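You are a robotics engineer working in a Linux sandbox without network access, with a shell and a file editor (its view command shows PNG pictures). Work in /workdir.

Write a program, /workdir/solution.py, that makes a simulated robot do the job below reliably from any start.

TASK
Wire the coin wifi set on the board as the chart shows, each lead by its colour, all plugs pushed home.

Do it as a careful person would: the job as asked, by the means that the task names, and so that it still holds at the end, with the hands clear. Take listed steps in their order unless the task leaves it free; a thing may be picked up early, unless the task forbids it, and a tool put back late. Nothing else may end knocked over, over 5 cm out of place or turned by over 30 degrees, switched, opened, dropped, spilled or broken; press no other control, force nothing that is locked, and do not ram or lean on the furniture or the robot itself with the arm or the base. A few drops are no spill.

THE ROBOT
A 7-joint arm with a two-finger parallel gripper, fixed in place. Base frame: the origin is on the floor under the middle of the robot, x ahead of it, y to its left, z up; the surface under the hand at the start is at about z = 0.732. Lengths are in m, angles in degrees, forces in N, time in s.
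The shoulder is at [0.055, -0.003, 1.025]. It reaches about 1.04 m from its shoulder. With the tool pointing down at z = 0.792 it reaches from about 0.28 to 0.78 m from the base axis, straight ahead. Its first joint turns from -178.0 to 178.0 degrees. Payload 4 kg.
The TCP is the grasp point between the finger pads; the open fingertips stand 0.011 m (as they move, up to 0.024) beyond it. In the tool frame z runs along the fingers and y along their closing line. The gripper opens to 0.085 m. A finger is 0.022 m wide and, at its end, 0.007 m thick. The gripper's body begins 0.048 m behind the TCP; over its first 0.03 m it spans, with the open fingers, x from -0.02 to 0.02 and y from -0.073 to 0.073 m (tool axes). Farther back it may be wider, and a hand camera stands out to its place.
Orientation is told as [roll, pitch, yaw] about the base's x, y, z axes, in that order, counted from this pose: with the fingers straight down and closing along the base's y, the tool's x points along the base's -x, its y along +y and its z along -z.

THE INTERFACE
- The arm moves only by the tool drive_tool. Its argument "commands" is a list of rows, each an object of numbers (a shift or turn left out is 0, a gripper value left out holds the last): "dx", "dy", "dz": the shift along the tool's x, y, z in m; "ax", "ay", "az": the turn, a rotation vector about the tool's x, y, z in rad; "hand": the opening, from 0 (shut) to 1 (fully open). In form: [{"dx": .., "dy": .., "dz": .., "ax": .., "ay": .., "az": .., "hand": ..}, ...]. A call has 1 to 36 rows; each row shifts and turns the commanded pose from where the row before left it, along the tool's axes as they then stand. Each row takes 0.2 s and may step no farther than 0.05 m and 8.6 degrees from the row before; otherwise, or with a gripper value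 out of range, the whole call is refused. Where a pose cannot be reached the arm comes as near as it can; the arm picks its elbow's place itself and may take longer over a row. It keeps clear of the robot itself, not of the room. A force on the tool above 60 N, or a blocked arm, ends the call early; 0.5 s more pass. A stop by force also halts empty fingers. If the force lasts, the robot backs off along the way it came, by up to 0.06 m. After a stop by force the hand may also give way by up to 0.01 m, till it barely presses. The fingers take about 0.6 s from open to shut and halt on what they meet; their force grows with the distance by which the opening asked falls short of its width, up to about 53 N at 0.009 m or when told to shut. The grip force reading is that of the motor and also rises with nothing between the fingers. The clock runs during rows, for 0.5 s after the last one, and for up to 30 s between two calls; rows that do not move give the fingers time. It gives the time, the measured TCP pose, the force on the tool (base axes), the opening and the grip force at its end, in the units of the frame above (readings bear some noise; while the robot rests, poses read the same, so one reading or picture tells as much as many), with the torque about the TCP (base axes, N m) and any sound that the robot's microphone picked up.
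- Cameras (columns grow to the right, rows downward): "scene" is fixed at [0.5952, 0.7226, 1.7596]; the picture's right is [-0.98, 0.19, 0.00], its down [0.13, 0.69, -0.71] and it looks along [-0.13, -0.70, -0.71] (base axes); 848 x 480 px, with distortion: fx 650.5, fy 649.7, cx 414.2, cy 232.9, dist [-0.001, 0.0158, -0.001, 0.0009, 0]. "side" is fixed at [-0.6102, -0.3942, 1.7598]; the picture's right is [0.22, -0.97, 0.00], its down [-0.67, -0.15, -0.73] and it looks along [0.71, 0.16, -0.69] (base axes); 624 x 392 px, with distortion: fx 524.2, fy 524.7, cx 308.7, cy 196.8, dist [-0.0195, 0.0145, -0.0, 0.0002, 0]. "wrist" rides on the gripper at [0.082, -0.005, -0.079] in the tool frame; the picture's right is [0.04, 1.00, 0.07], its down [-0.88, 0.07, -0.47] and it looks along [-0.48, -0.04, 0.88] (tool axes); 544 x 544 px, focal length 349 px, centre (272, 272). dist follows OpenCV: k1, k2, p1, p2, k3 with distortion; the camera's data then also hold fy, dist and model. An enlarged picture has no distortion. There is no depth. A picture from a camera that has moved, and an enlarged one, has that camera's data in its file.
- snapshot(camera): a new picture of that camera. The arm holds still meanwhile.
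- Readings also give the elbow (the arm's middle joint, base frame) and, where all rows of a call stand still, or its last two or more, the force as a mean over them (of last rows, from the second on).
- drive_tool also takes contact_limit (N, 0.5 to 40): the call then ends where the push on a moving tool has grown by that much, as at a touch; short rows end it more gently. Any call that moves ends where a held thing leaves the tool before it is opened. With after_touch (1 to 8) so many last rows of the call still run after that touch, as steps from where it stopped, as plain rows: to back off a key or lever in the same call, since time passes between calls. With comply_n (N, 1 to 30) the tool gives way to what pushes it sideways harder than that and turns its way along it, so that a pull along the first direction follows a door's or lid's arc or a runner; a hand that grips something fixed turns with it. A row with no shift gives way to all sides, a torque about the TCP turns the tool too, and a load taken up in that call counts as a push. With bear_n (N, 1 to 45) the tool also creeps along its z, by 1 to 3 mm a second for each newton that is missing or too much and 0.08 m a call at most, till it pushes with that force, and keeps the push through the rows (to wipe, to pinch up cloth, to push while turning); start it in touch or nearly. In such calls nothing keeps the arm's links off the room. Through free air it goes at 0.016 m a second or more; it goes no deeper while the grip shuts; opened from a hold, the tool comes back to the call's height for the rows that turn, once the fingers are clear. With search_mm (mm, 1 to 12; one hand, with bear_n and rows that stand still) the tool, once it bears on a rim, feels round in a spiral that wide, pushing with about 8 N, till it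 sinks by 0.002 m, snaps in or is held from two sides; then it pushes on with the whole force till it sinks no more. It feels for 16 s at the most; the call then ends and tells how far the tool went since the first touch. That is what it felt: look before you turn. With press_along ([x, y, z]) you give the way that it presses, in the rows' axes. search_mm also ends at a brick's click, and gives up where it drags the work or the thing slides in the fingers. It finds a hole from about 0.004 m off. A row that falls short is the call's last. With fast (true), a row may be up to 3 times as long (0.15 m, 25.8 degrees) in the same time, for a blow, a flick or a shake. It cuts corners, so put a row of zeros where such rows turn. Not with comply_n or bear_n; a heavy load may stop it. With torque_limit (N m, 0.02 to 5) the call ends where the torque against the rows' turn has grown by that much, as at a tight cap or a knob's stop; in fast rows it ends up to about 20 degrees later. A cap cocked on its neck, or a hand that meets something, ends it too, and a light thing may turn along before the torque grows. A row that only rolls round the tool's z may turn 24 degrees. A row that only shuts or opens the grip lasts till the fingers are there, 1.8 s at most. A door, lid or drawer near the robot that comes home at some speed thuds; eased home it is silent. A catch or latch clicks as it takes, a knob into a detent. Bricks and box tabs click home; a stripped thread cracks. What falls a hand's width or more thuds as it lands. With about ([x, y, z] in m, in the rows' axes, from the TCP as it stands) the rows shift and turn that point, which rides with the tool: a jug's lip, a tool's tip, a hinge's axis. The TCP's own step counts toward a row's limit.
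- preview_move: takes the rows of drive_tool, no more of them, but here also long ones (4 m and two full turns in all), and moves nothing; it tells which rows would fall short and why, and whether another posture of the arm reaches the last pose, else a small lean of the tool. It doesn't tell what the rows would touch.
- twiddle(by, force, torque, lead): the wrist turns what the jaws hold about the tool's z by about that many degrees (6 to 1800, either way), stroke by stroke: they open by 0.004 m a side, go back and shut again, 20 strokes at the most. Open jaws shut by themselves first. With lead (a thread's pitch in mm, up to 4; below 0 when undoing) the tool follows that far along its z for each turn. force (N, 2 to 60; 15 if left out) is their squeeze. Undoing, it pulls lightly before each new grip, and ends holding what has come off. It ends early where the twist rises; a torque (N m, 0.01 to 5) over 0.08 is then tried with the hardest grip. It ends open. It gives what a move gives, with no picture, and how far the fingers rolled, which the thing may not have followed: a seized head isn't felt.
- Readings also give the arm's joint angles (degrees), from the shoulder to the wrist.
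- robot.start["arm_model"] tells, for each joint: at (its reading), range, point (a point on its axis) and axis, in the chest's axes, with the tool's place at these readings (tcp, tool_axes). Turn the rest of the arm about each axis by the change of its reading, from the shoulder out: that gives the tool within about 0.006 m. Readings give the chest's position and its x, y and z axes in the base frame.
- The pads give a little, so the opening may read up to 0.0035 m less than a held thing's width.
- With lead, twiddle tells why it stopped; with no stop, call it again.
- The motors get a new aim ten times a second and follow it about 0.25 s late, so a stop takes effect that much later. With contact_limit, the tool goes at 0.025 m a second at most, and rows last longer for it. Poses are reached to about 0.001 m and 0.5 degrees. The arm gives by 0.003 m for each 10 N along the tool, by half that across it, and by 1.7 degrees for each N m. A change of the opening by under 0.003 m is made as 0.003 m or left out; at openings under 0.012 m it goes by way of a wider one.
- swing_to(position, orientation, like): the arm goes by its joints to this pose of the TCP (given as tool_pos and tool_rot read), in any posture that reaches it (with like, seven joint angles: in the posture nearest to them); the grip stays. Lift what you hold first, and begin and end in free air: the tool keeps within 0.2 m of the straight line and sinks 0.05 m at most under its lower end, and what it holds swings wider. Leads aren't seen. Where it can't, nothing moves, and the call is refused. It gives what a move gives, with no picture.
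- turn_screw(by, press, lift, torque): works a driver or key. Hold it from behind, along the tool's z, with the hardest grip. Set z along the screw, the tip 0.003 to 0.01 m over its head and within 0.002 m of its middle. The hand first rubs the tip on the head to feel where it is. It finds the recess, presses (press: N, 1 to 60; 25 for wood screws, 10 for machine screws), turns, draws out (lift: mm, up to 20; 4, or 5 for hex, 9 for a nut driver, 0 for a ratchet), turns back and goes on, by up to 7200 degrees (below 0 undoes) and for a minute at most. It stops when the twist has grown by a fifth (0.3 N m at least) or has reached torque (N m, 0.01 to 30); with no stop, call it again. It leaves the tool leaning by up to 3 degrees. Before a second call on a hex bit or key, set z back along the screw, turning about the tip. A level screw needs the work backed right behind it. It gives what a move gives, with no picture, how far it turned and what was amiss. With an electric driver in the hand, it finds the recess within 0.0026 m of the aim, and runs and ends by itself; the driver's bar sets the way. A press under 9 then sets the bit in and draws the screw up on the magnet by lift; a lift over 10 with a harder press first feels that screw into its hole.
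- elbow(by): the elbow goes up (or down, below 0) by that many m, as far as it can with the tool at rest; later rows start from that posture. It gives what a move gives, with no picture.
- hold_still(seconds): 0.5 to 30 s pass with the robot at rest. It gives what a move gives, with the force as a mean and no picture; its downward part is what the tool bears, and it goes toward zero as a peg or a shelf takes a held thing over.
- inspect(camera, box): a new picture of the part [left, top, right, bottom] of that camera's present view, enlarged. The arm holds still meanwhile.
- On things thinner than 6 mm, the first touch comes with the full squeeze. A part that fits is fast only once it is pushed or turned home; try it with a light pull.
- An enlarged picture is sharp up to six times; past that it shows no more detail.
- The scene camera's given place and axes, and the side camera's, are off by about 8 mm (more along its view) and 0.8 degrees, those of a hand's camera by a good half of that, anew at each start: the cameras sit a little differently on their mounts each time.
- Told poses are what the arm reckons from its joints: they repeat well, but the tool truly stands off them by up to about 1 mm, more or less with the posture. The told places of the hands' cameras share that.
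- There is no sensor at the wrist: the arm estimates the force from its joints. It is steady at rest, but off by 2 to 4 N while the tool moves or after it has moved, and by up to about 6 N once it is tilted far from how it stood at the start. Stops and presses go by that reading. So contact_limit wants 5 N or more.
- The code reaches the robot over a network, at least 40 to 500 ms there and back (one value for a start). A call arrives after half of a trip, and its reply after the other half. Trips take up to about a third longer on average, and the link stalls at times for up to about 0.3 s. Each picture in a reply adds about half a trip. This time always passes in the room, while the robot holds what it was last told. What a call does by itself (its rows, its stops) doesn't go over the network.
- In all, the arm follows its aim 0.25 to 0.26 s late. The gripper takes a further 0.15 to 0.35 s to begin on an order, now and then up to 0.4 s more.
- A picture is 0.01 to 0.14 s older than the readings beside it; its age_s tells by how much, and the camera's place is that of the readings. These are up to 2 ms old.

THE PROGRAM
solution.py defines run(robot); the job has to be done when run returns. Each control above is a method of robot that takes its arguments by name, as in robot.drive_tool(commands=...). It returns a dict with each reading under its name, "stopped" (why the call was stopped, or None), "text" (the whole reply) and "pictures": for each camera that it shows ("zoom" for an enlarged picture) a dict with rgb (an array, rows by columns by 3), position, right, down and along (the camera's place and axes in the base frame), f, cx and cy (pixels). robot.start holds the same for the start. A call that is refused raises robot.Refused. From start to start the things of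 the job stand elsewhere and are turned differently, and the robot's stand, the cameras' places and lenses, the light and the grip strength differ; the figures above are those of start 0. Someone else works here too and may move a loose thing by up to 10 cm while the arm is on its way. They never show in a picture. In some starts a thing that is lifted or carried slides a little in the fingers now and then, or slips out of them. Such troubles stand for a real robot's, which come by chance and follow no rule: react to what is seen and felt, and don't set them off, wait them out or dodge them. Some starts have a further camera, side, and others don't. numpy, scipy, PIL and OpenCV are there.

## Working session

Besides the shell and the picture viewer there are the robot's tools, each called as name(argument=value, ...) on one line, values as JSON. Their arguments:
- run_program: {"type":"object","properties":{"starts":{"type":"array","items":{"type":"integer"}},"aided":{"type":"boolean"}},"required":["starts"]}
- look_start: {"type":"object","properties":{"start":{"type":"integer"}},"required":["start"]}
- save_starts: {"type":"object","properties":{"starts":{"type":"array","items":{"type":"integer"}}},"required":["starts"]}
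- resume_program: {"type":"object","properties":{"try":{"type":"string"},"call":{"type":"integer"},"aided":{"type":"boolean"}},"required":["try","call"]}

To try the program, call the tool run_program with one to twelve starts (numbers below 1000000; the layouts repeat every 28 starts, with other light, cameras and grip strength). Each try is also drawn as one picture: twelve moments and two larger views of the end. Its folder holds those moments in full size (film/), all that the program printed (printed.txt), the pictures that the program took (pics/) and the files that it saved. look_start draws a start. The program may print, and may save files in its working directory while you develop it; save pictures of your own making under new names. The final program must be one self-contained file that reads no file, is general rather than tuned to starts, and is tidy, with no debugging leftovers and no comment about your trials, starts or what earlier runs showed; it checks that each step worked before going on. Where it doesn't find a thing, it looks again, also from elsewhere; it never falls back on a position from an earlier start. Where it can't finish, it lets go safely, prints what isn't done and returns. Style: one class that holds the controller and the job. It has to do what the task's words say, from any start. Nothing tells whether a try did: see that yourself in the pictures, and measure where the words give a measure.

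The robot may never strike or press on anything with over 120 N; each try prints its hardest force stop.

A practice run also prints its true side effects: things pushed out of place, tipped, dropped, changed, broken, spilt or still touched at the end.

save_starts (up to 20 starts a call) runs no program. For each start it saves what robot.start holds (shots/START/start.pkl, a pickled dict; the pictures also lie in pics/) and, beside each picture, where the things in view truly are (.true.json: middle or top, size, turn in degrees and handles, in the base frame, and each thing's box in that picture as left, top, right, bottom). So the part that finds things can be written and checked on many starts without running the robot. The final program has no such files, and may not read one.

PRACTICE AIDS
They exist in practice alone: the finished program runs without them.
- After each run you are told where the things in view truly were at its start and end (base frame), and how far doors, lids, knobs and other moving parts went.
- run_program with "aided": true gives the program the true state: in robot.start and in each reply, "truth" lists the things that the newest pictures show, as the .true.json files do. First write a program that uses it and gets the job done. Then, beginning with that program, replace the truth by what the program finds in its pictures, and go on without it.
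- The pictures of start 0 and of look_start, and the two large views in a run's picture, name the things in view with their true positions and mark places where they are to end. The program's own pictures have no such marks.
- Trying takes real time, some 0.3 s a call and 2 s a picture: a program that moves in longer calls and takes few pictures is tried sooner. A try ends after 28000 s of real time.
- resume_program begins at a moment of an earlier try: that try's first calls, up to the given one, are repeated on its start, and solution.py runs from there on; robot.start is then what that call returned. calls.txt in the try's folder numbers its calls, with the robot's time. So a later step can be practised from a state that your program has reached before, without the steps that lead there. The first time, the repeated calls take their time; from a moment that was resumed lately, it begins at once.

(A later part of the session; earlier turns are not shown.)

```bash
cd /workdir; cat parts/p4_leads.py
```

```text
    # ------------------------------------------------------------------ finding leads

    @staticmethod
    def hand_boxes(width):
        """Boxes in the tool's frame that hold the fingers, the gripper, its cameras and the wrist."""
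        half = width / MM / 2
        boxes = [((-x, x), sorted((side * half, side * (half + y))), z) for side in (1, -1) for x, y, z in
                 ((11, 6.5, (13.5, 23.5)), (11, 13, (-12, 13.5)), (19, 24, (-30, -12)), (19, 42, (-48, -30)))]
        boxes += [((-20, 20), (-70, 70), (-78, -48)), ((-40, 40), (-60, 60), (-100, -78)),
                  ((-44, 44), (-44, 44), (-310, -100)), ((68, 112), (-23, 13), (-115, -75)),
                  ((-60, -33), (-20, 20), (-135, -85)), ((40, 80), (-46, 46), (-175, -125))]
        return np.array(boxes) * MM

    def board_boxes(self):
        """Boxes in the board's frame: the six devices, then the plate."""
        boxes = [((x - w * self.scale / 2, x + w * self.scale / 2), (-d * self.scale / 2, d * self.scale / 2),
                  (0, h * self.scale)) for x, w, d, h in DEVICES.values()]
        return np.array(boxes + [((-365, 395), (-72, 72), (0, 14))]) * MM

    def outline(self, view, boxes, origin, axes):
        mask = np.zeros(view.rgb.shape[:2], np.uint8)
        for box in boxes:
            corners = origin + np.array(list(itertools.product(*box))) @ axes.T
            if ((corners - view.eye) @ view.axes[:, 2]).min() > 0.01:
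                cv2.fillConvexPoly(mask, cv2.convexHull(self.project(view, corners).astype(np.int32)), 1)
        return mask > 0

    def local(self, points):
        return (points - self.origin) @ self.axes

    def paint(self, view):
        """Gives the view a layer for each lead: 200 on the lead, 100 off it, 0 where it could not be told."""
        rgb = cv2.GaussianBlur(view.rgb.astype(np.float32), (0, 0), 0.7)
        hue, saturation, value = cv2.split(cv2.cvtColor(rgb, cv2.COLOR_RGB2HSV))
        per_mm = MM * view.f / (view.eye[2] - self.origin[2])
        coarse = cv2.resize(view.rgb, None, fx=0.4 / per_mm, fy=0.4 / per_mm, interpolation=cv2.INTER_AREA)
        ground = cv2.resize(cv2.medianBlur(coarse, 19), rgb.shape[1::-1]).astype(np.float32)
        hand = self.outline(view, self.hand_boxes(view.width)[:9] + [-MM, MM], view.p, view.R)
        boxes = self.board_boxes() + [-1.5 * MM, 1.5 * MM]
        frames = [self.local(mouth)[:, None] + np.outer([13, 11.5, 0], [-MM, MM]) for mouth in self.sockets.values()]
        devices, controller, pale, plate = (self.outline(view, part, self.origin, self.axes) for part in (
            boxes[:6], boxes[2:3], frames + [boxes[0], boxes[4], boxes[5]], boxes[6:] + [-3 * MM, 3 * MM]))
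        plate &= ~devices & ~hand
        timber = np.percentile(rgb[plate], 70, axis=0) if plate.any() else np.zeros(3)
        glare = (value > 248) & (hue > 25) & (hue < 70) & (saturation > 0.12)
        masks, clear = {}, {}

        def window(size):
            return np.ones((int(size * per_mm) | 1,) * 2, np.uint8)

        for colour, (low, high, mix) in HUES.items():
            seen = ~(hand | (pale if colour == "white" else controller if colour == "blue" else False))
            level, base = rgb @ np.float32(mix), ground @ np.float32(mix)
            if colour == "white":
                fits = (saturation < 0.27) & (rgb[..., 0] > 1.1 * np.minimum(ground[..., 0], 215))
                unprinted, plain = (cv2.morphologyEx(level, cv2.MORPH_OPEN, kernel) for kernel in (
                    cv2.getStructuringElement(cv2.MORPH_ELLIPSE, window(2.6).shape), window(19)))
                level, base = np.where(devices, unprinted, level), np.where(devices, np.maximum(plain, base), base)
            else:
                fits = ((hue - low) % 360 < high - low) & (saturation * value > 30) & ~glare
                fits &= saturation > (0.17 if colour in ("purple", "green") else 0.3)
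                base = cv2.dilate(base, window(40)) if high < 90 else base
            lift = level - np.maximum(base, np.where(plate, timber @ mix, -20))
            peak = cv2.dilate(lift * (fits & seen), window(9))
            masks[colour], clear[colour] = fits & seen & (peak > 40) & (lift > 0.42 * peak), seen
        gaps = [cv2.distanceTransform((~masks[colour]).astype(np.uint8), cv2.DIST_L2, 3) for colour in ("orange", "yellow")]
        glare &= (np.minimum(*gaps) < 7 * per_mm) & (np.abs(rgb - ground).max(-1) > 35)
        masks["orange"] |= glare & (gaps[0] < gaps[1])
        masks["yellow"] |= glare & (gaps[0] >= gaps[1])
        view.layers = {colour: (100 * masks[colour] + 100 * clear[colour]).astype(np.uint8) for colour in HUES}
        return view

    def join(self, tiles):
        """One painted view from several enlarged parts of the same sight."""
        view = Record(**vars(tiles[0]))
        size = int(1.6 * self.frame_size)
        view.f, view.centre, view.tiles = 1.6 * self.focal, np.full(2, size / 2), tiles
        warps = [np.c_[np.eye(2) * view.f / tile.f, view.centre - tile.centre * view.f / tile.f] for tile in tiles]
        view.layers = {colour: np.max([cv2.warpAffine(tile.layers.pop(colour), warp, (size, size))
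                                       for tile, warp in zip(tiles, warps)], 0) for colour in HUES}
        return view

    def shows(self, view, colour, points):
        """Whether the points have the lead's colour in a view, and whether they can be seen there."""
        values = self.sample(view.layers[colour], self.project(view, points))[0] * np.float32(0.01)
        return np.maximum(values - 1, 0), np.minimum(values, 1)

    def floor(self, points):
        """The height of the table, plate or device under these points."""
        flat, boxes = self.local(points)[..., None, :2], self.board_boxes()
        over = ((flat > boxes[:, :2, 0]) & (flat < boxes[:, :2, 1])).all(-1)
        return self.origin[2] + (over * boxes[:, 2, 1]).max(-1)

    def trace(self, views, colour):
        """Points in space that have the lead's colour in all views that show them."""
        found = [np.zeros((0, 3))]
        for view in views:
            stride = max(1, int(1.8 * MM * view.f / (view.eye[2] - self.origin[2])))
            pixels = np.argwhere(view.layers[colour][::stride, ::stride] > 150)[:, ::-1] * stride
            rays = self.rays(view, pixels)[:, None]
            levels = self.origin[2] + np.arange(1.5, 150, 2.0)[:, None] * MM
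            points = (view.eye + rays * (levels - view.eye[2]) / rays[..., 2:]).reshape(-1, 3)
            x, y, z = self.local(points).T
            points = points[(x > -0.41) & (x < 0.5) & (y > -0.42) & (y < 0.12) & ((z < 0.03) | ((y > -0.17) & (y < 0.09)))]
            if len(points):
                hits, sights = np.sum([self.shows(other, colour, points) for other in views], 0)
                found.append(points[(hits > 1.5) & (hits > 0.8 * sights)])
        points = np.unique(np.round(np.vstack(found) / (1.5 * MM)), axis=0) * 1.5 * MM
        return points[points[:, 2] > self.floor(points)]

    def thin(self, points):
        """Fewer points of a lead, without the false ones that stand over its lying parts."""
        height = points[:, 2] - self.floor(points)
        lying = cKDTree(points[height < 0.003, :2]).query(points[:, :2])[0] < 0.002
        return np.unique(np.round(points[~lying | (height < 0.005) | (height > 0.035)] / 0.003), axis=0) * 0.003

    def plug_score(self, views, colour, kind, middles, axes):
        """How much the lead's colour looks like a plug's body with a cable behind it and nothing round it."""
        width, thickness, _, _, _, tip = PLUGS[kind]
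        inner, outer = 0.17 * (width + thickness), width / 2 + 3.2
        front = 14.5 + (tip if colour == "white" else 0)
        marks = np.array([(t, s, 0.09 if s else 0.02) for t in (-9, -4.5, 0, 4.5, 9) for s in (-inner, 0, inner)]
                         + [(t, 0, 0.1) for t in (-14, -18, -22, -26)]
                         + [(t, s, -0.06) for t in (-8, 0, 8) for s in (-outer, outer)]
                         + [(t, s, -0.06) for t in (-15, -21) for s in (-5, 5)]
                         + [(t, s, -0.07) for t in (front, front + 4) for s in (-inner, 0, inner)])
        total = weight = 0
        for view in views:
            across = unit(np.cross(axes, middles - view.eye))
            points = middles[..., None, :] + MM * (marks[:, :1] * axes[..., None, :] + marks[:, 1:2] * across[..., None, :])
            hits, sights = self.shows(view, colour, points)
            shown = sights.mean(-1) > 0.7
            total, weight = total + shown * (hits @ marks[:, 2]), weight + shown
        return total / np.maximum(weight, 2.2) / 1.4

    def spot_plugs(self, views, colour, kinds, points):
        """The loose plugs of a lead, the most plug-like first."""
        points = points[points[:, 2] < self.floor(points) + 0.06]
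        if len(points) == 0:
            return []
        bulk = cKDTree(points).query_ball_point(points, 5 * MM, return_length=True)
        directions = np.array([turn(Z, yaw) @ turn(Y, dip) @ X for dip in range(-40, 81, 20) for yaw in range(0, 360, 12)])
        random, plugs = np.random.default_rng(0), []
        while bulk.max() > 45 and len(plugs) < 14:
            seed = points[bulk.argmax()]
            bulk[np.linalg.norm(points - seed, axis=1) < 0.016] = 0
            for kind in kinds:
                axes = np.repeat(directions, 5, 0)
                middles = seed + axes * np.resize([-8, -4, 0, 4, 8], len(axes))[:, None] * MM
                for spread in (1.0, 0.7, 0.45, 0.3, 0.0):
                    aloft = np.clip(middles[:, 2] - self.floor(middles) - 0.006, 0, 0.04)
                    score = self.plug_score(views, colour, kind, middles, axes) - 0.05 * abs(axes[:, 2]) - 2 * aloft
                    best = np.repeat(np.argsort(-score)[:12], 25)
                    middles = middles[best] + random.normal(0, 2.2 * MM * spread, (len(best), 3))
                    axes = unit(axes[best] + random.normal(0, 0.13 * spread, (len(best), 3)))
                plugs.append(Record(colour=colour, kind=kind, middle=middles.mean(0), axis=unit(axes.mean(0)), score=score.max()))
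        plugs.sort(key=lambda plug: -plug.score)
        return [plug for i, plug in enumerate(plugs)
                if plug.score > 0.45 and all(np.linalg.norm(plug.middle - other.middle) > 0.02 for other in plugs[:i])]

    @staticmethod
    def plug_parts(kind):
        """Corner points of body, boot, cable and tip in a plug's frame: x to the tip, y along its width."""
        width, thickness, radius, tip_width, tip_thickness, tip = np.array(PLUGS[kind]) * MM
        angles = np.radians(np.arange(9, 360, 18))
        circle = np.c_[np.cos(angles), np.sin(angles)]

        def ring(x, w, t, r):
            return np.c_[np.full(len(circle), x), np.sign(circle) * [w / 2 - r, t / 2 - r] + r * circle]

        ease = 0.3 * MM if width == thickness else radius
        body = [ring(end * (BODY / 2 - ease * (1 - s)), width - 2 * ease * (1 - c), thickness - 2 * ease * (1 - c),
                     radius - ease * (1 - c)) for end in (1, -1) for s, c in ((0, 1), (0.707, 0.707), (1, 0))]
        rounds = [ring(-BODY / 2 - x, d, d, d / 2) for x, d in ((0, 7.2 * MM), (BOOT, 5.3 * MM), (BOOT - MM, CABLE), (2 * BOOT, CABLE))]
        nose = [ring(BODY / 2 + x, tip_width, tip_thickness, tip_width / 2 if width == thickness else 0) for x in (0, tip)]
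        return [np.vstack(part) for part in (body, rounds[:2], rounds[2:], nose)]

    def silhouette(self, view, plug):
        """Points along the outline of a plug's coloured parts in a view, with their outward directions."""
        parts = [plug.middle + self.scale * part @ plug.axes.T for part in self.shapes[plug.kind]]
        pixels = [self.project(view, part).astype(np.float32) for part in parts]
        hulls = [cv2.convexHull(part, returnPoints=False)[:, 0] for part in pixels]
        tip_hides = plug.colour == "white" or plug.axes[:, 0] @ (plug.middle - view.eye) < 0
        points, normals = [], []
        for k, others in ((0, [1, 2, 3] if tip_hides else [1, 2]), (1, [0, 2])):
            loop = parts[k][np.r_[hulls[k], hulls[k][0]]]
            edges = np.diff(loop, axis=0)
            outward = np.cross(edges, unit(loop[1:] - view.eye))
            lengths = np.r_[0, np.cumsum(np.linalg.norm(outward, axis=1))]
            where = np.interp(np.arange(0, lengths[-1] - 1e-5, 0.8 * MM), lengths, np.arange(len(lengths)))
            index = where.astype(int)
            spots = loop[index] + (where - index)[:, None] * edges[index]
            shown, flat = np.ones(len(spots), bool), self.project(view, spots)[:, None]
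            for corners in (pixels[j][hulls[j]] for j in others):
                sides, spokes = np.roll(corners, -1, 0) - corners, flat - corners
                shown &= (sides[:, 0] * spokes[..., 1] - sides[:, 1] * spokes[..., 0]).min(1) < 0
            points.append(spots[shown])
            normals.append(unit(outward[index[shown]]))
        return np.vstack(points), np.vstack(normals)

    def tint(self, view, colour):
        """An image that is high on the lead's colour, in light and in shade."""
        rgb = cv2.GaussianBlur(view.rgb.astype(np.float32), (0, 0), 1.2)
        rgb[self.outline(view, self.hand_boxes(view.width)[:9], view.p, view.R)] = np.nan
        if colour == "white":
            return np.log(rgb[..., 2] + 25) / 3
        return rgb @ np.float32(HUES[colour][2]) / (rgb.max(-1) + 40)

    def snap_outline(self, views, tints, plug, reaches, slack):
        """Moves a plug's model onto the edges in the pictures; slack tells how far each of its six values may go."""
        plug, moved = Record(**vars(plug)), np.zeros(6)
        for reach in reaches:
            offsets, effects, gaps, strengths = np.arange(-reach - 0.3, reach + 0.31, 0.1), [], [], []
            for view, tint in zip(views, tints):
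                points, normals = self.silhouette(view, plug)
                profile, inside = self.sample(tint, self.project(view, points[:, None] + MM * offsets[:, None] * normals[:, None]))
                shown = (inside & ~np.isnan(profile))[:, abs(offsets) < 0.55].all(1)
                points, normals = points[shown], normals[shown]
                fall = np.nan_to_num((profile[:, :-6] - profile[:, 6:]) * inside[:, 6:])[shown]
                best = (fall * (1 - 0.4 * (offsets[3:-3] / reach) ** 2)).argmax(1)
                arm, normals = (points - plug.middle) @ plug.axes / MM, normals @ plug.axes
                effects.append(np.c_[normals, np.cross(arm, normals)])
                gaps.append(offsets[3 + best])
                strengths.append(np.clip(fall[np.arange(len(best)), best] / 0.2, 0, 1))
            effect, gap, strength = np.vstack(effects), np.concatenate(gaps), np.concatenate(strengths)
            step = np.zeros(6)
            for _ in range(5):
                weight = strength / (1 + ((gap - effect @ step) / (0.2 * reach)) ** 2)
                step = np.linalg.solve(effect.T * weight @ effect + np.diag(slack ** -2), effect.T @ (weight * gap) - moved / slack ** 2)
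            moved += step
            plug.middle, plug.axes = plug.middle + plug.axes @ step[:3] * MM, plug.axes @ spin(step[3:])
        plug.axis, plug.fit = plug.axes[:, 0], np.sum(strength / (1 + ((gap - effect @ step) / 0.25) ** 2)) / max(len(gap), 12)
        return plug

    def fit_plug(self, views, guess, kinds):
        """The plug's exact pose and kind, from enlarged pictures."""
        tints, across = [self.tint(view, guess.colour) for view in views], unit(np.cross(Z, guess.axis))
        level, fits = np.stack([guess.axis, across, np.cross(guess.axis, across)], 1), []
        for kind in kinds:
            for roll in (0,) if kind in ROUND else (0, 30, 60, 90, -60, -30):
                plug = Record(colour=guess.colour, kind=kind, middle=guess.middle, axes=level @ turn(X, roll))
                fits.append(self.snap_outline(views, tints, plug, (4, 3, 2, 1.2, 0.8, 0.8), np.array([9, 9, 9, 0.3, 0.5, 0.5])))
        return max(fits, key=lambda plug: plug.fit + 0.03 * abs(plug.axes[2, 2]))

    def laid_flat(self, plug):
        """A roughly placed plug as it most likely lies: on its broad side, and level if it is near to that."""
        plug, rest = Record(**vars(plug)), self.floor(plug.middle) + PLUGS[plug.kind][1] * MM * self.scale / 2
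        if abs(plug.axis[2]) < 0.3 and plug.middle[2] < rest + 0.003:
            plug.axis = unit(plug.axis * [1, 1, 0])
        plug.middle = np.r_[plug.middle[:2], max(plug.middle[2], rest + 0.015 * abs(plug.axis[2]))]
        across = unit(np.cross(Z, plug.axis))
        plug.axes = np.stack([plug.axis, across, np.cross(plug.axis, across)], 1)
        return plug

    def survey(self, low, high, y=-0.14):
        """Pictures of a stretch of the table from several sides, and the points of every lead in it."""
        stops = np.linspace(low - 0.15, high + 0.15, 3 + 2 * int((high - low) / 0.3))
        if abs(self.local(self.p)[0] - stops[-1]) < abs(self.local(self.p)[0] - stops[0]):
            stops = stops[::-1]
        views = []
        for k, stop in enumerate(stops):
            x = np.clip(stop, min(low + 0.12, (low + high) / 2), max(high - 0.12, (low + high) / 2))
            target = self.place(x, y, 0)
            eye = self.place(np.clip(stop, x - 0.15, x + 0.15), y + (0.15 if k % 2 else -0.03), 0.42)
            self.look(target, eye, 0.7 * (heading(self.axes[:, 1]) - heading(target - self.shoulder)))
            views.append(self.join([self.paint(self.picture(self.place(x + side, y, 0), 0.38)) for side in (-0.12, 0.12)]))
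        return views, {colour: self.trace(views, colour) for colour in CHART}

    def measure(self, guess):
        """Looks closely at a plug from three sides: its exact pose, and the leads round it."""
        across = unit(np.cross(Z, guess.axis))
        along = np.cross(across, Z) * np.sign(np.cross(across, Z) @ (self.place(0, -0.2, 0) - guess.middle))
        across *= np.sign(across @ (self.p - guess.middle))
        views = []
        for side in (0.11 * across - 0.02 * along, 0.09 * along, -0.11 * across - 0.02 * along):
            self.look(guess.middle, guess.middle + side + 0.3 * Z)
            views.append(self.paint(self.picture(guess.middle, 0.11)))
        kinds = sorted({SOCKETS[socket][2] for socket in CHART[guess.colour] if socket not in self.seated})
        return self.fit_plug(views, guess, kinds), views
```

```bash
cd /workdir; cat parts/p5_plan.py
```

```text
    # ------------------------------------------------------------------ planning

    def relief(self, points, ends=(-0.415, 0.45)):
        """The height of everything rigid under these points; the ground behind and beside the board counts as taken."""
        x, y, _ = self.local(points).T
        beside = np.maximum(np.clip(3 * (y - 0.085), 0, 0.3), 0.11 * ((x < ends[0]) | (x > ends[1])))
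        height = np.maximum(self.floor(points), self.origin[2] + beside)
        for socket in self.seated:
            near = np.linalg.norm(points[:, :2] - self.sockets[socket][:2], axis=1) < 0.013
            height[near] = self.sockets[socket][2] + BODY + BOOT + 0.005
        return height

    def hand_points(self, opening):
        """Points on the surface of the fingers, and of the rest of the hand."""
        groups = [], []
        for box in self.hand_boxes(opening):
            finger = box[2, 1] > 0
            lines = [np.linspace(low, high, 2 + int((high - low) / (0.008 if finger else 0.02))) for low, high in box]
            grid = np.array(list(itertools.product(*lines)))
            groups[not finger].append(grid[(grid[..., None] == box).any((1, 2))])
        return [np.vstack(group) for group in groups]

    def clutter(self, p, R, opening, points, back=Z):
        """What it costs that the hand meets these points of leads on the last of its way to a pose."""
        boxes = np.vstack([self.hand_boxes(opening), [[(-0.011, 0.011), (-opening / 2, opening / 2), (-0.03, 0.0235)]]])
        inside = np.zeros((len(points), len(boxes)), bool)
        for rise in (0, 0.01, 0.025):
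            local = ((points - p - rise * back) @ R)[:, None]
            inside |= ((local > boxes[..., 0]) & (local < boxes[..., 1])).all(-1)
        fingers = boxes[:, 2, 1] > 0
        return 3 * min(1, inside[:, fingers].any(1).sum() / 25) + min(1, inside[:, ~fingers].any(1).sum() / 200)

    def strain(self, p, R, roll, rest):
        """What a pose costs for nearness to the arm's limits and to rigid things; infinite if it is barred."""
        (joints, _), reach = self.postures(p, R)
        points = p + rest @ R.T
        room = (points[:, 2] - self.relief(points)).min()
        if not 0.255 < reach < 0.728 or joints[5] > 118 or room < 0.004:
            return np.inf
        excess = np.array([(0.32 - reach) / 0.05, (reach - 0.69) / 0.04, (joints[5] - 100) / 18, (0.016 - room) / 0.015,
                           (abs(roll) - 120) / 90])
        return (np.maximum(excess, 0) ** 2).sum()

    def rolls(self, p, R):
        roll = self.roll(p, R)[1]
        return [value for value in (roll, roll - 360 * np.sign(roll)) if abs(value) < 200]

    def above(self, p):
        return np.r_[p[:2], self.origin[2] + CLEAR]

    def holds(self, plug):
        """The ways to take a plug by the rear of its body, with the tool at a slant to it."""
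        width, thickness = np.array(PLUGS[plug.kind][:2]) * MM * self.scale
        axis, level = plug.axis, unit(np.cross(Z, plug.axis))
        lines = [turn(axis, angle) @ level for angle in range(-60, 91, 30)] + [plug.axes[:, 1], plug.axes[:, 2]]
        for k, line in enumerate(lines):
            if abs(line[2]) > 0.6 or any(abs(line @ other) > 0.997 for other in lines[:k]):
                continue
            skew = 0.0 if plug.kind in ROUND else np.arccos(min(1, abs(line @ plug.axes[:, 1])))
            edgewise = skew > np.arctan2(thickness, width)
            gap, depth, skew = (thickness, width, np.pi / 2 - skew) if edgewise else (width, thickness, skew)
            for side, slant, way in itertools.product((1, -1), np.radians(np.arange(30, 81, 5)), (1, -1)):
                up = side * np.cross(axis, line)
                z, ahead = axis * np.cos(slant) - up * np.sin(slant), axis * np.sin(slant) + up * np.cos(slant)
                if z[2] < -0.45:
                    heel = plug.middle + axis * (BODY * self.scale / 2 - 0.003 - 0.022 * np.sin(slant)) - up * (depth / 2 - MM)
                    R = np.stack([np.cross(way * line, z), way * line, z], 1)
                    yield Record(p=heel + 0.011 * ahead - 0.0235 * z, R=R, up=up, gap=gap, edgewise=edgewise,
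                                 slant=np.degrees(slant), span=gap * np.cos(skew) + depth * np.sin(skew),
                                 cost=((np.degrees(slant) - 45) / 35) ** 2 + (2.2 * skew) ** 2 + 0.5 * (R[:, 0] @ axis > 0))

    def seat(self, plug, hold, socket, swerve):
        """The tool's pose with the held plug home, the tool leaning back toward the robot and swerved about the socket."""
        up = -turn(Z, swerve) @ self.axes[:, 1]
        change = np.stack([-Z, up, np.cross(-Z, up)], 1) @ np.stack([plug.axis, hold.up, np.cross(plug.axis, hold.up)])
        return self.sockets[socket] + BODY * self.scale / 2 * Z + change @ (hold.p - plug.middle), change @ hold.R

    def anchor(self, colour):
        """The mouth of the socket that already holds one end of the lead."""
        return next((self.sockets[socket] for socket in CHART[colour] if socket in self.seated), None)

    def neighbours(self, plug, leads):
        """The points of leads round a plug, without those that the plug itself gives."""
        kept = []
        for colour, points in leads.items():
            own, offsets = colour == plug.colour, points - plug.middle
            spine = np.linspace(-0.036 if own else -0.018, 0.024, 16)[:, None] * plug.axis
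            apart = np.linalg.norm((offsets[:, None] - spine) * [1, 1, 0.3], axis=-1).min(1)
            reach = np.where(points[:, 2] > self.origin[2] + 0.02, 0.2, 0.05)
            kept.append(points[(apart > (0.014 if own else PLUGS[plug.kind][0] * MM / 2 + MM)) & (np.linalg.norm(offsets, axis=1) < reach)])
        return np.vstack(kept)

    def options(self, plug, socket, leads):
        """All pairs of a hold and a seat that seem free and within reach, the best first."""
        near, anchor, mouth = self.neighbours(plug, leads), self.anchor(plug.colour), self.sockets[socket]
        others = np.vstack([points for colour, points in leads.items() if colour != plug.colour])
        others = others[(others[:, 2] > self.origin[2] + 0.02) & (np.linalg.norm(others - mouth, axis=1) < 0.16)]
        rest, fingers, found = self.hand_points(0.025)[1], self.hand_points(0.0)[0], []
        for hold in self.holds(plug):
            starts = [(self.strain(hold.p, hold.R, roll, rest), roll) for roll in self.rolls(hold.p, hold.R)]
            if not np.isfinite(starts[0][0]):
                continue
            openings = []
            for margin, cost in ((0.009, 0.0), (0.005, 0.3)):
                spread = (hold.span + margin) / 2 * Y
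                tips = hold.p + np.vstack([fingers[fingers[:, 1] >= 0] + spread, fingers[fingers[:, 1] <= 0] - spread]) @ hold.R.T
                room = (tips[:, 2] - self.relief(tips, (-1, 1))).min()
                if room > -2.5 * MM:
                    cost += self.clutter(hold.p, hold.R, hold.span + margin, near) + max(0, -MM - room) / MM
                    openings.append((cost, hold.span + margin, room))
            if not openings:
                continue
            hold.clutter, hold.opening, hold.room = min(openings)
            for swerve in range(-50, 51, 25) if plug.kind in ROUND else (-90, 90) if hold.edgewise else (0,):
                p, R = self.seat(plug, hold, socket, swerve)
                into_loop = 0 if anchor is None else max(0, unit(R[:2, 2]) @ unit((mouth - anchor)[:2]) - 0.2)
                shared = hold.cost + hold.clutter + (swerve / 110) ** 2 + (4 * into_loop) ** 2
                shared += 0.3 * self.clutter(p, R, hold.gap, others, -R[:, 2])
                for (start, roll0), roll1 in itertools.product(starts, self.rolls(p, R)):
                    cost = shared + start + self.strain(p, R, roll1, rest) + ((roll1 - roll0) / 260) ** 2
                    if cost < 8:
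                        found.append(Record(plug=plug, socket=socket, hold=hold, p=p, R=R, rolls=(roll0, roll1), swerve=swerve, cost=cost))
        return sorted(found, key=lambda option: option.cost)

    def effort(self, plug, socket, leads):
        return min([8] + [option.cost for option in self.options(plug, socket, leads)])

    def tow(self, plug, socket, other):
        """A way point that leaves the lead's other plug well out on the table, and what that way costs."""
        start, goal = self.local(plug.middle)[:2], self.local(self.sockets[socket])
        tail = self.local(other.middle - 0.02 * other.axis)[:2]
        reach = LENGTHS[plug.colour] - 0.045 - goal[2]
        vias = np.array([(start + goal[:2]) / 2] + [(x, y) for x in np.clip(goal[0] + np.arange(-0.2, 0.21, 0.04), -0.3, 0.34)
                                                    for y in (-0.14, -0.19, -0.24)])
        ends = np.tile(tail, (len(vias), 1))
        for a, b in ((start, vias), (vias, goal[:2])):
            for t in np.linspace(0, 1, 30):
                pull = a + t * (b - a) - ends
                ends += unit(pull) * np.maximum(np.linalg.norm(pull, axis=1, keepdims=True) - reach, 0)
        length = np.linalg.norm(vias - start, axis=1) + np.linalg.norm(vias - goal[:2], axis=1)
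        slack = 1 - np.linalg.norm(ends - goal[:2], axis=1) / reach
        cost = length + np.linalg.norm(ends - tail, axis=1) + (np.maximum(ends[:, 1] + 0.14, 0) / 0.05) ** 2 + 2 * slack ** 2
        return cost.min(), self.place(*vias[cost.argmin()], 0.07) if cost.argmin() else None

    def backed(self, p, R, back):
        """The pose from which the hand slides in along its fingers, a little more upright."""
        return p - back * R[:, 2], spin(-4 * back * self.roll(p, R)[0]) @ R

    def carry_route(self, option, via, leads):
        """Poses that lead the held plug from where it lies to just over its socket, as low as is safe."""
        hold, plug = option.hold, option.plug
        tip = (plug.middle + (BODY / 2 + PLUGS[plug.kind][5] * MM) * self.scale * plug.axis - hold.p) @ hold.R
        hover = option.p + (PLUGS[plug.kind][5] * MM + 0.012) * Z
        aside = abs(np.sin(np.radians(option.swerve)))
        entry = [self.backed(hover, option.R, back) for back in np.linspace(0.04 + 0.04 * aside, 0, 5)]
        corners = [hold.p + 0.04 * Z] + ([] if via is None else [via]) + [entry[0][0] - 0.05 * self.axes[:, 1], entry[0][0]]
        poses = [(corners[0], hold.R)] + self.route(corners, hold.R, option.rolls[0], entry[0][1], option.rolls[1], 0.018, 6)

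        def cells(points):
            return tuple(np.clip(self.local(points)[:, :2] / 0.01 + 60, 0, 119).astype(int).T)

        canopy = np.zeros((120, 120))
        for colour, points in leads.items():
            if colour != plug.colour and self.anchor(colour) is not None:
                np.maximum.at(canopy, cells(points), np.minimum(points[:, 2] - 0.012, self.origin[2] + 0.12))
        canopy = cv2.dilate(canopy, np.ones((3, 3)))
        points = np.vstack(self.hand_points(hold.gap) + [tip + 0.006 * np.vstack([np.eye(3), -np.eye(3)])])
        lifts = np.array([max(0, (np.maximum(self.relief(q), canopy[cells(q)]) - q[:, 2]).max() + 0.008)
                          for q in (p + points @ R.T for p, R in poses)])
        apart = abs(np.subtract.outer(np.arange(len(poses)), np.arange(len(poses))))
        lifts = (lifts - 0.012 * np.maximum(apart - 1, 0)).max(1)
        return [(p + lift * Z, R) for (p, R), lift in zip(poses, lifts)] + entry[1:]

    def can_follow(self, p, R, roll, onward):
        """Whether the arm can come down to this pose from where it is, and go on through the others."""
        return self.reachable(self.route([self.p, self.above(p)], self.R, self.present_roll(), R, roll) + [(p, R)] * 4 + onward)

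    def choose(self, options, via, leads):
        """The best option whose whole way the arm can follow."""
        for _ in range(min(10, len(options))):
            option = min(options, key=lambda option: option.cost)
            option.route = self.carry_route(option, via, leads)
            if self.can_follow(option.hold.p, option.hold.R, option.rolls[0], option.route + [(option.p - 0.004 * Z, option.R)]):
                return option
            options = [other for other in options if other is not option]
            for other in options:
                other.cost += 0.6 * (np.abs(np.subtract(other.rolls, option.rolls)).max() < 35)
        return None

    def free_place(self, colour, socket, leads):
        """Where a loose plug of this lead would lie well to be taken to the socket."""
        anchor, places = self.anchor(colour), []
        for angle in (-75, -55, -35, 0, 35, 55, 75):
            axis = -turn(Z, angle) @ self.axes[:, 1]
            if anchor is None:
                middle = self.place(0.7 * self.local(self.sockets[socket])[0], -0.13, 0) + 0.09 * axis
            else:
                x, y, z = self.local(anchor)
                middle = self.place(x, y, 0) + axis * min(LENGTHS[colour] - 0.03 - z, (0.22 + y) / np.cos(np.radians(angle)))
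            plug = self.laid_flat(Record(colour=colour, kind=SOCKETS[socket][2], middle=middle, axis=axis))
            x, y, _ = self.local(middle)
            plug.cost = self.effort(plug, socket, {**leads, colour: np.zeros((0, 3))}) + 20 * max(0, y + 0.16) + 40 * max(0, abs(x) - 0.33)
            plug.cost += sum(np.linalg.norm(middle - spot) < 0.04 for spot in self.failed)
            places.append(plug)
        return min(places, key=lambda plug: plug.cost)

    def pinches(self, colour, plug, leads):
        """Ways to take a lead by its cable, the best first: near the loose plug if that is known, else far from the fixed end."""
        own, anchor, found = leads[colour], self.anchor(colour), []
        fingers, rest = self.hand_points(0.016)
        tree = cKDTree(own)
        for seed in own[np.unique(np.round(own / 0.012), axis=0, return_index=True)[1]]:
            middle = own[tree.query_ball_point(seed, 0.008)].mean(0)
            stretch = own[tree.query_ball_point(middle, 0.016), :2] - middle[:2]
            spread, directions = np.linalg.eigh(stretch.T @ stretch / len(stretch))
            if spread[0] > 0.003 ** 2 or spread[1] < 0.006 ** 2:
                continue
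            onward = plug.middle - middle if plug else middle - (own.mean(0) if anchor is None else anchor)
            axis = np.r_[directions[:, 1], 0] * np.copysign(1, directions[:, 1] @ onward[:2])
            cost = abs(np.linalg.norm(onward) - 0.035) / 0.025 if plug else (LENGTHS[colour] - np.linalg.norm(onward)) / 0.05
            near = self.neighbours(Record(colour=colour, kind="jack", middle=middle, axis=axis), leads)
            for way, lean in itertools.product((1, -1), (0, -20, 20)):
                line = way * np.cross(Z, axis)
                z = turn(line, lean) @ -Z
                p, R = middle - 0.014 * z, np.stack([np.cross(line, z), line, z], 1)
                tips = p + fingers @ R.T
                lift = max(0, (self.relief(tips) - tips[:, 2]).max())
                if lift < 0.0105:
                    roll = self.roll(p, R)[1]
                    total = cost + abs(lean) / 40 + self.strain(p + lift * Z, R, roll, rest) + self.clutter(p + lift * Z, R, 0.016, near)
                    total += (roll / 200) ** 2 + sum(np.linalg.norm(middle - spot) < 0.012 for spot in self.failed)
                    found.append(Record(cost=total, middle=middle, axis=axis, p=p + lift * Z, R=R, roll=roll, span=np.linalg.norm(onward)))
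        return sorted((pinch for pinch in found if np.isfinite(pinch.cost)), key=lambda pinch: pinch.cost)
```

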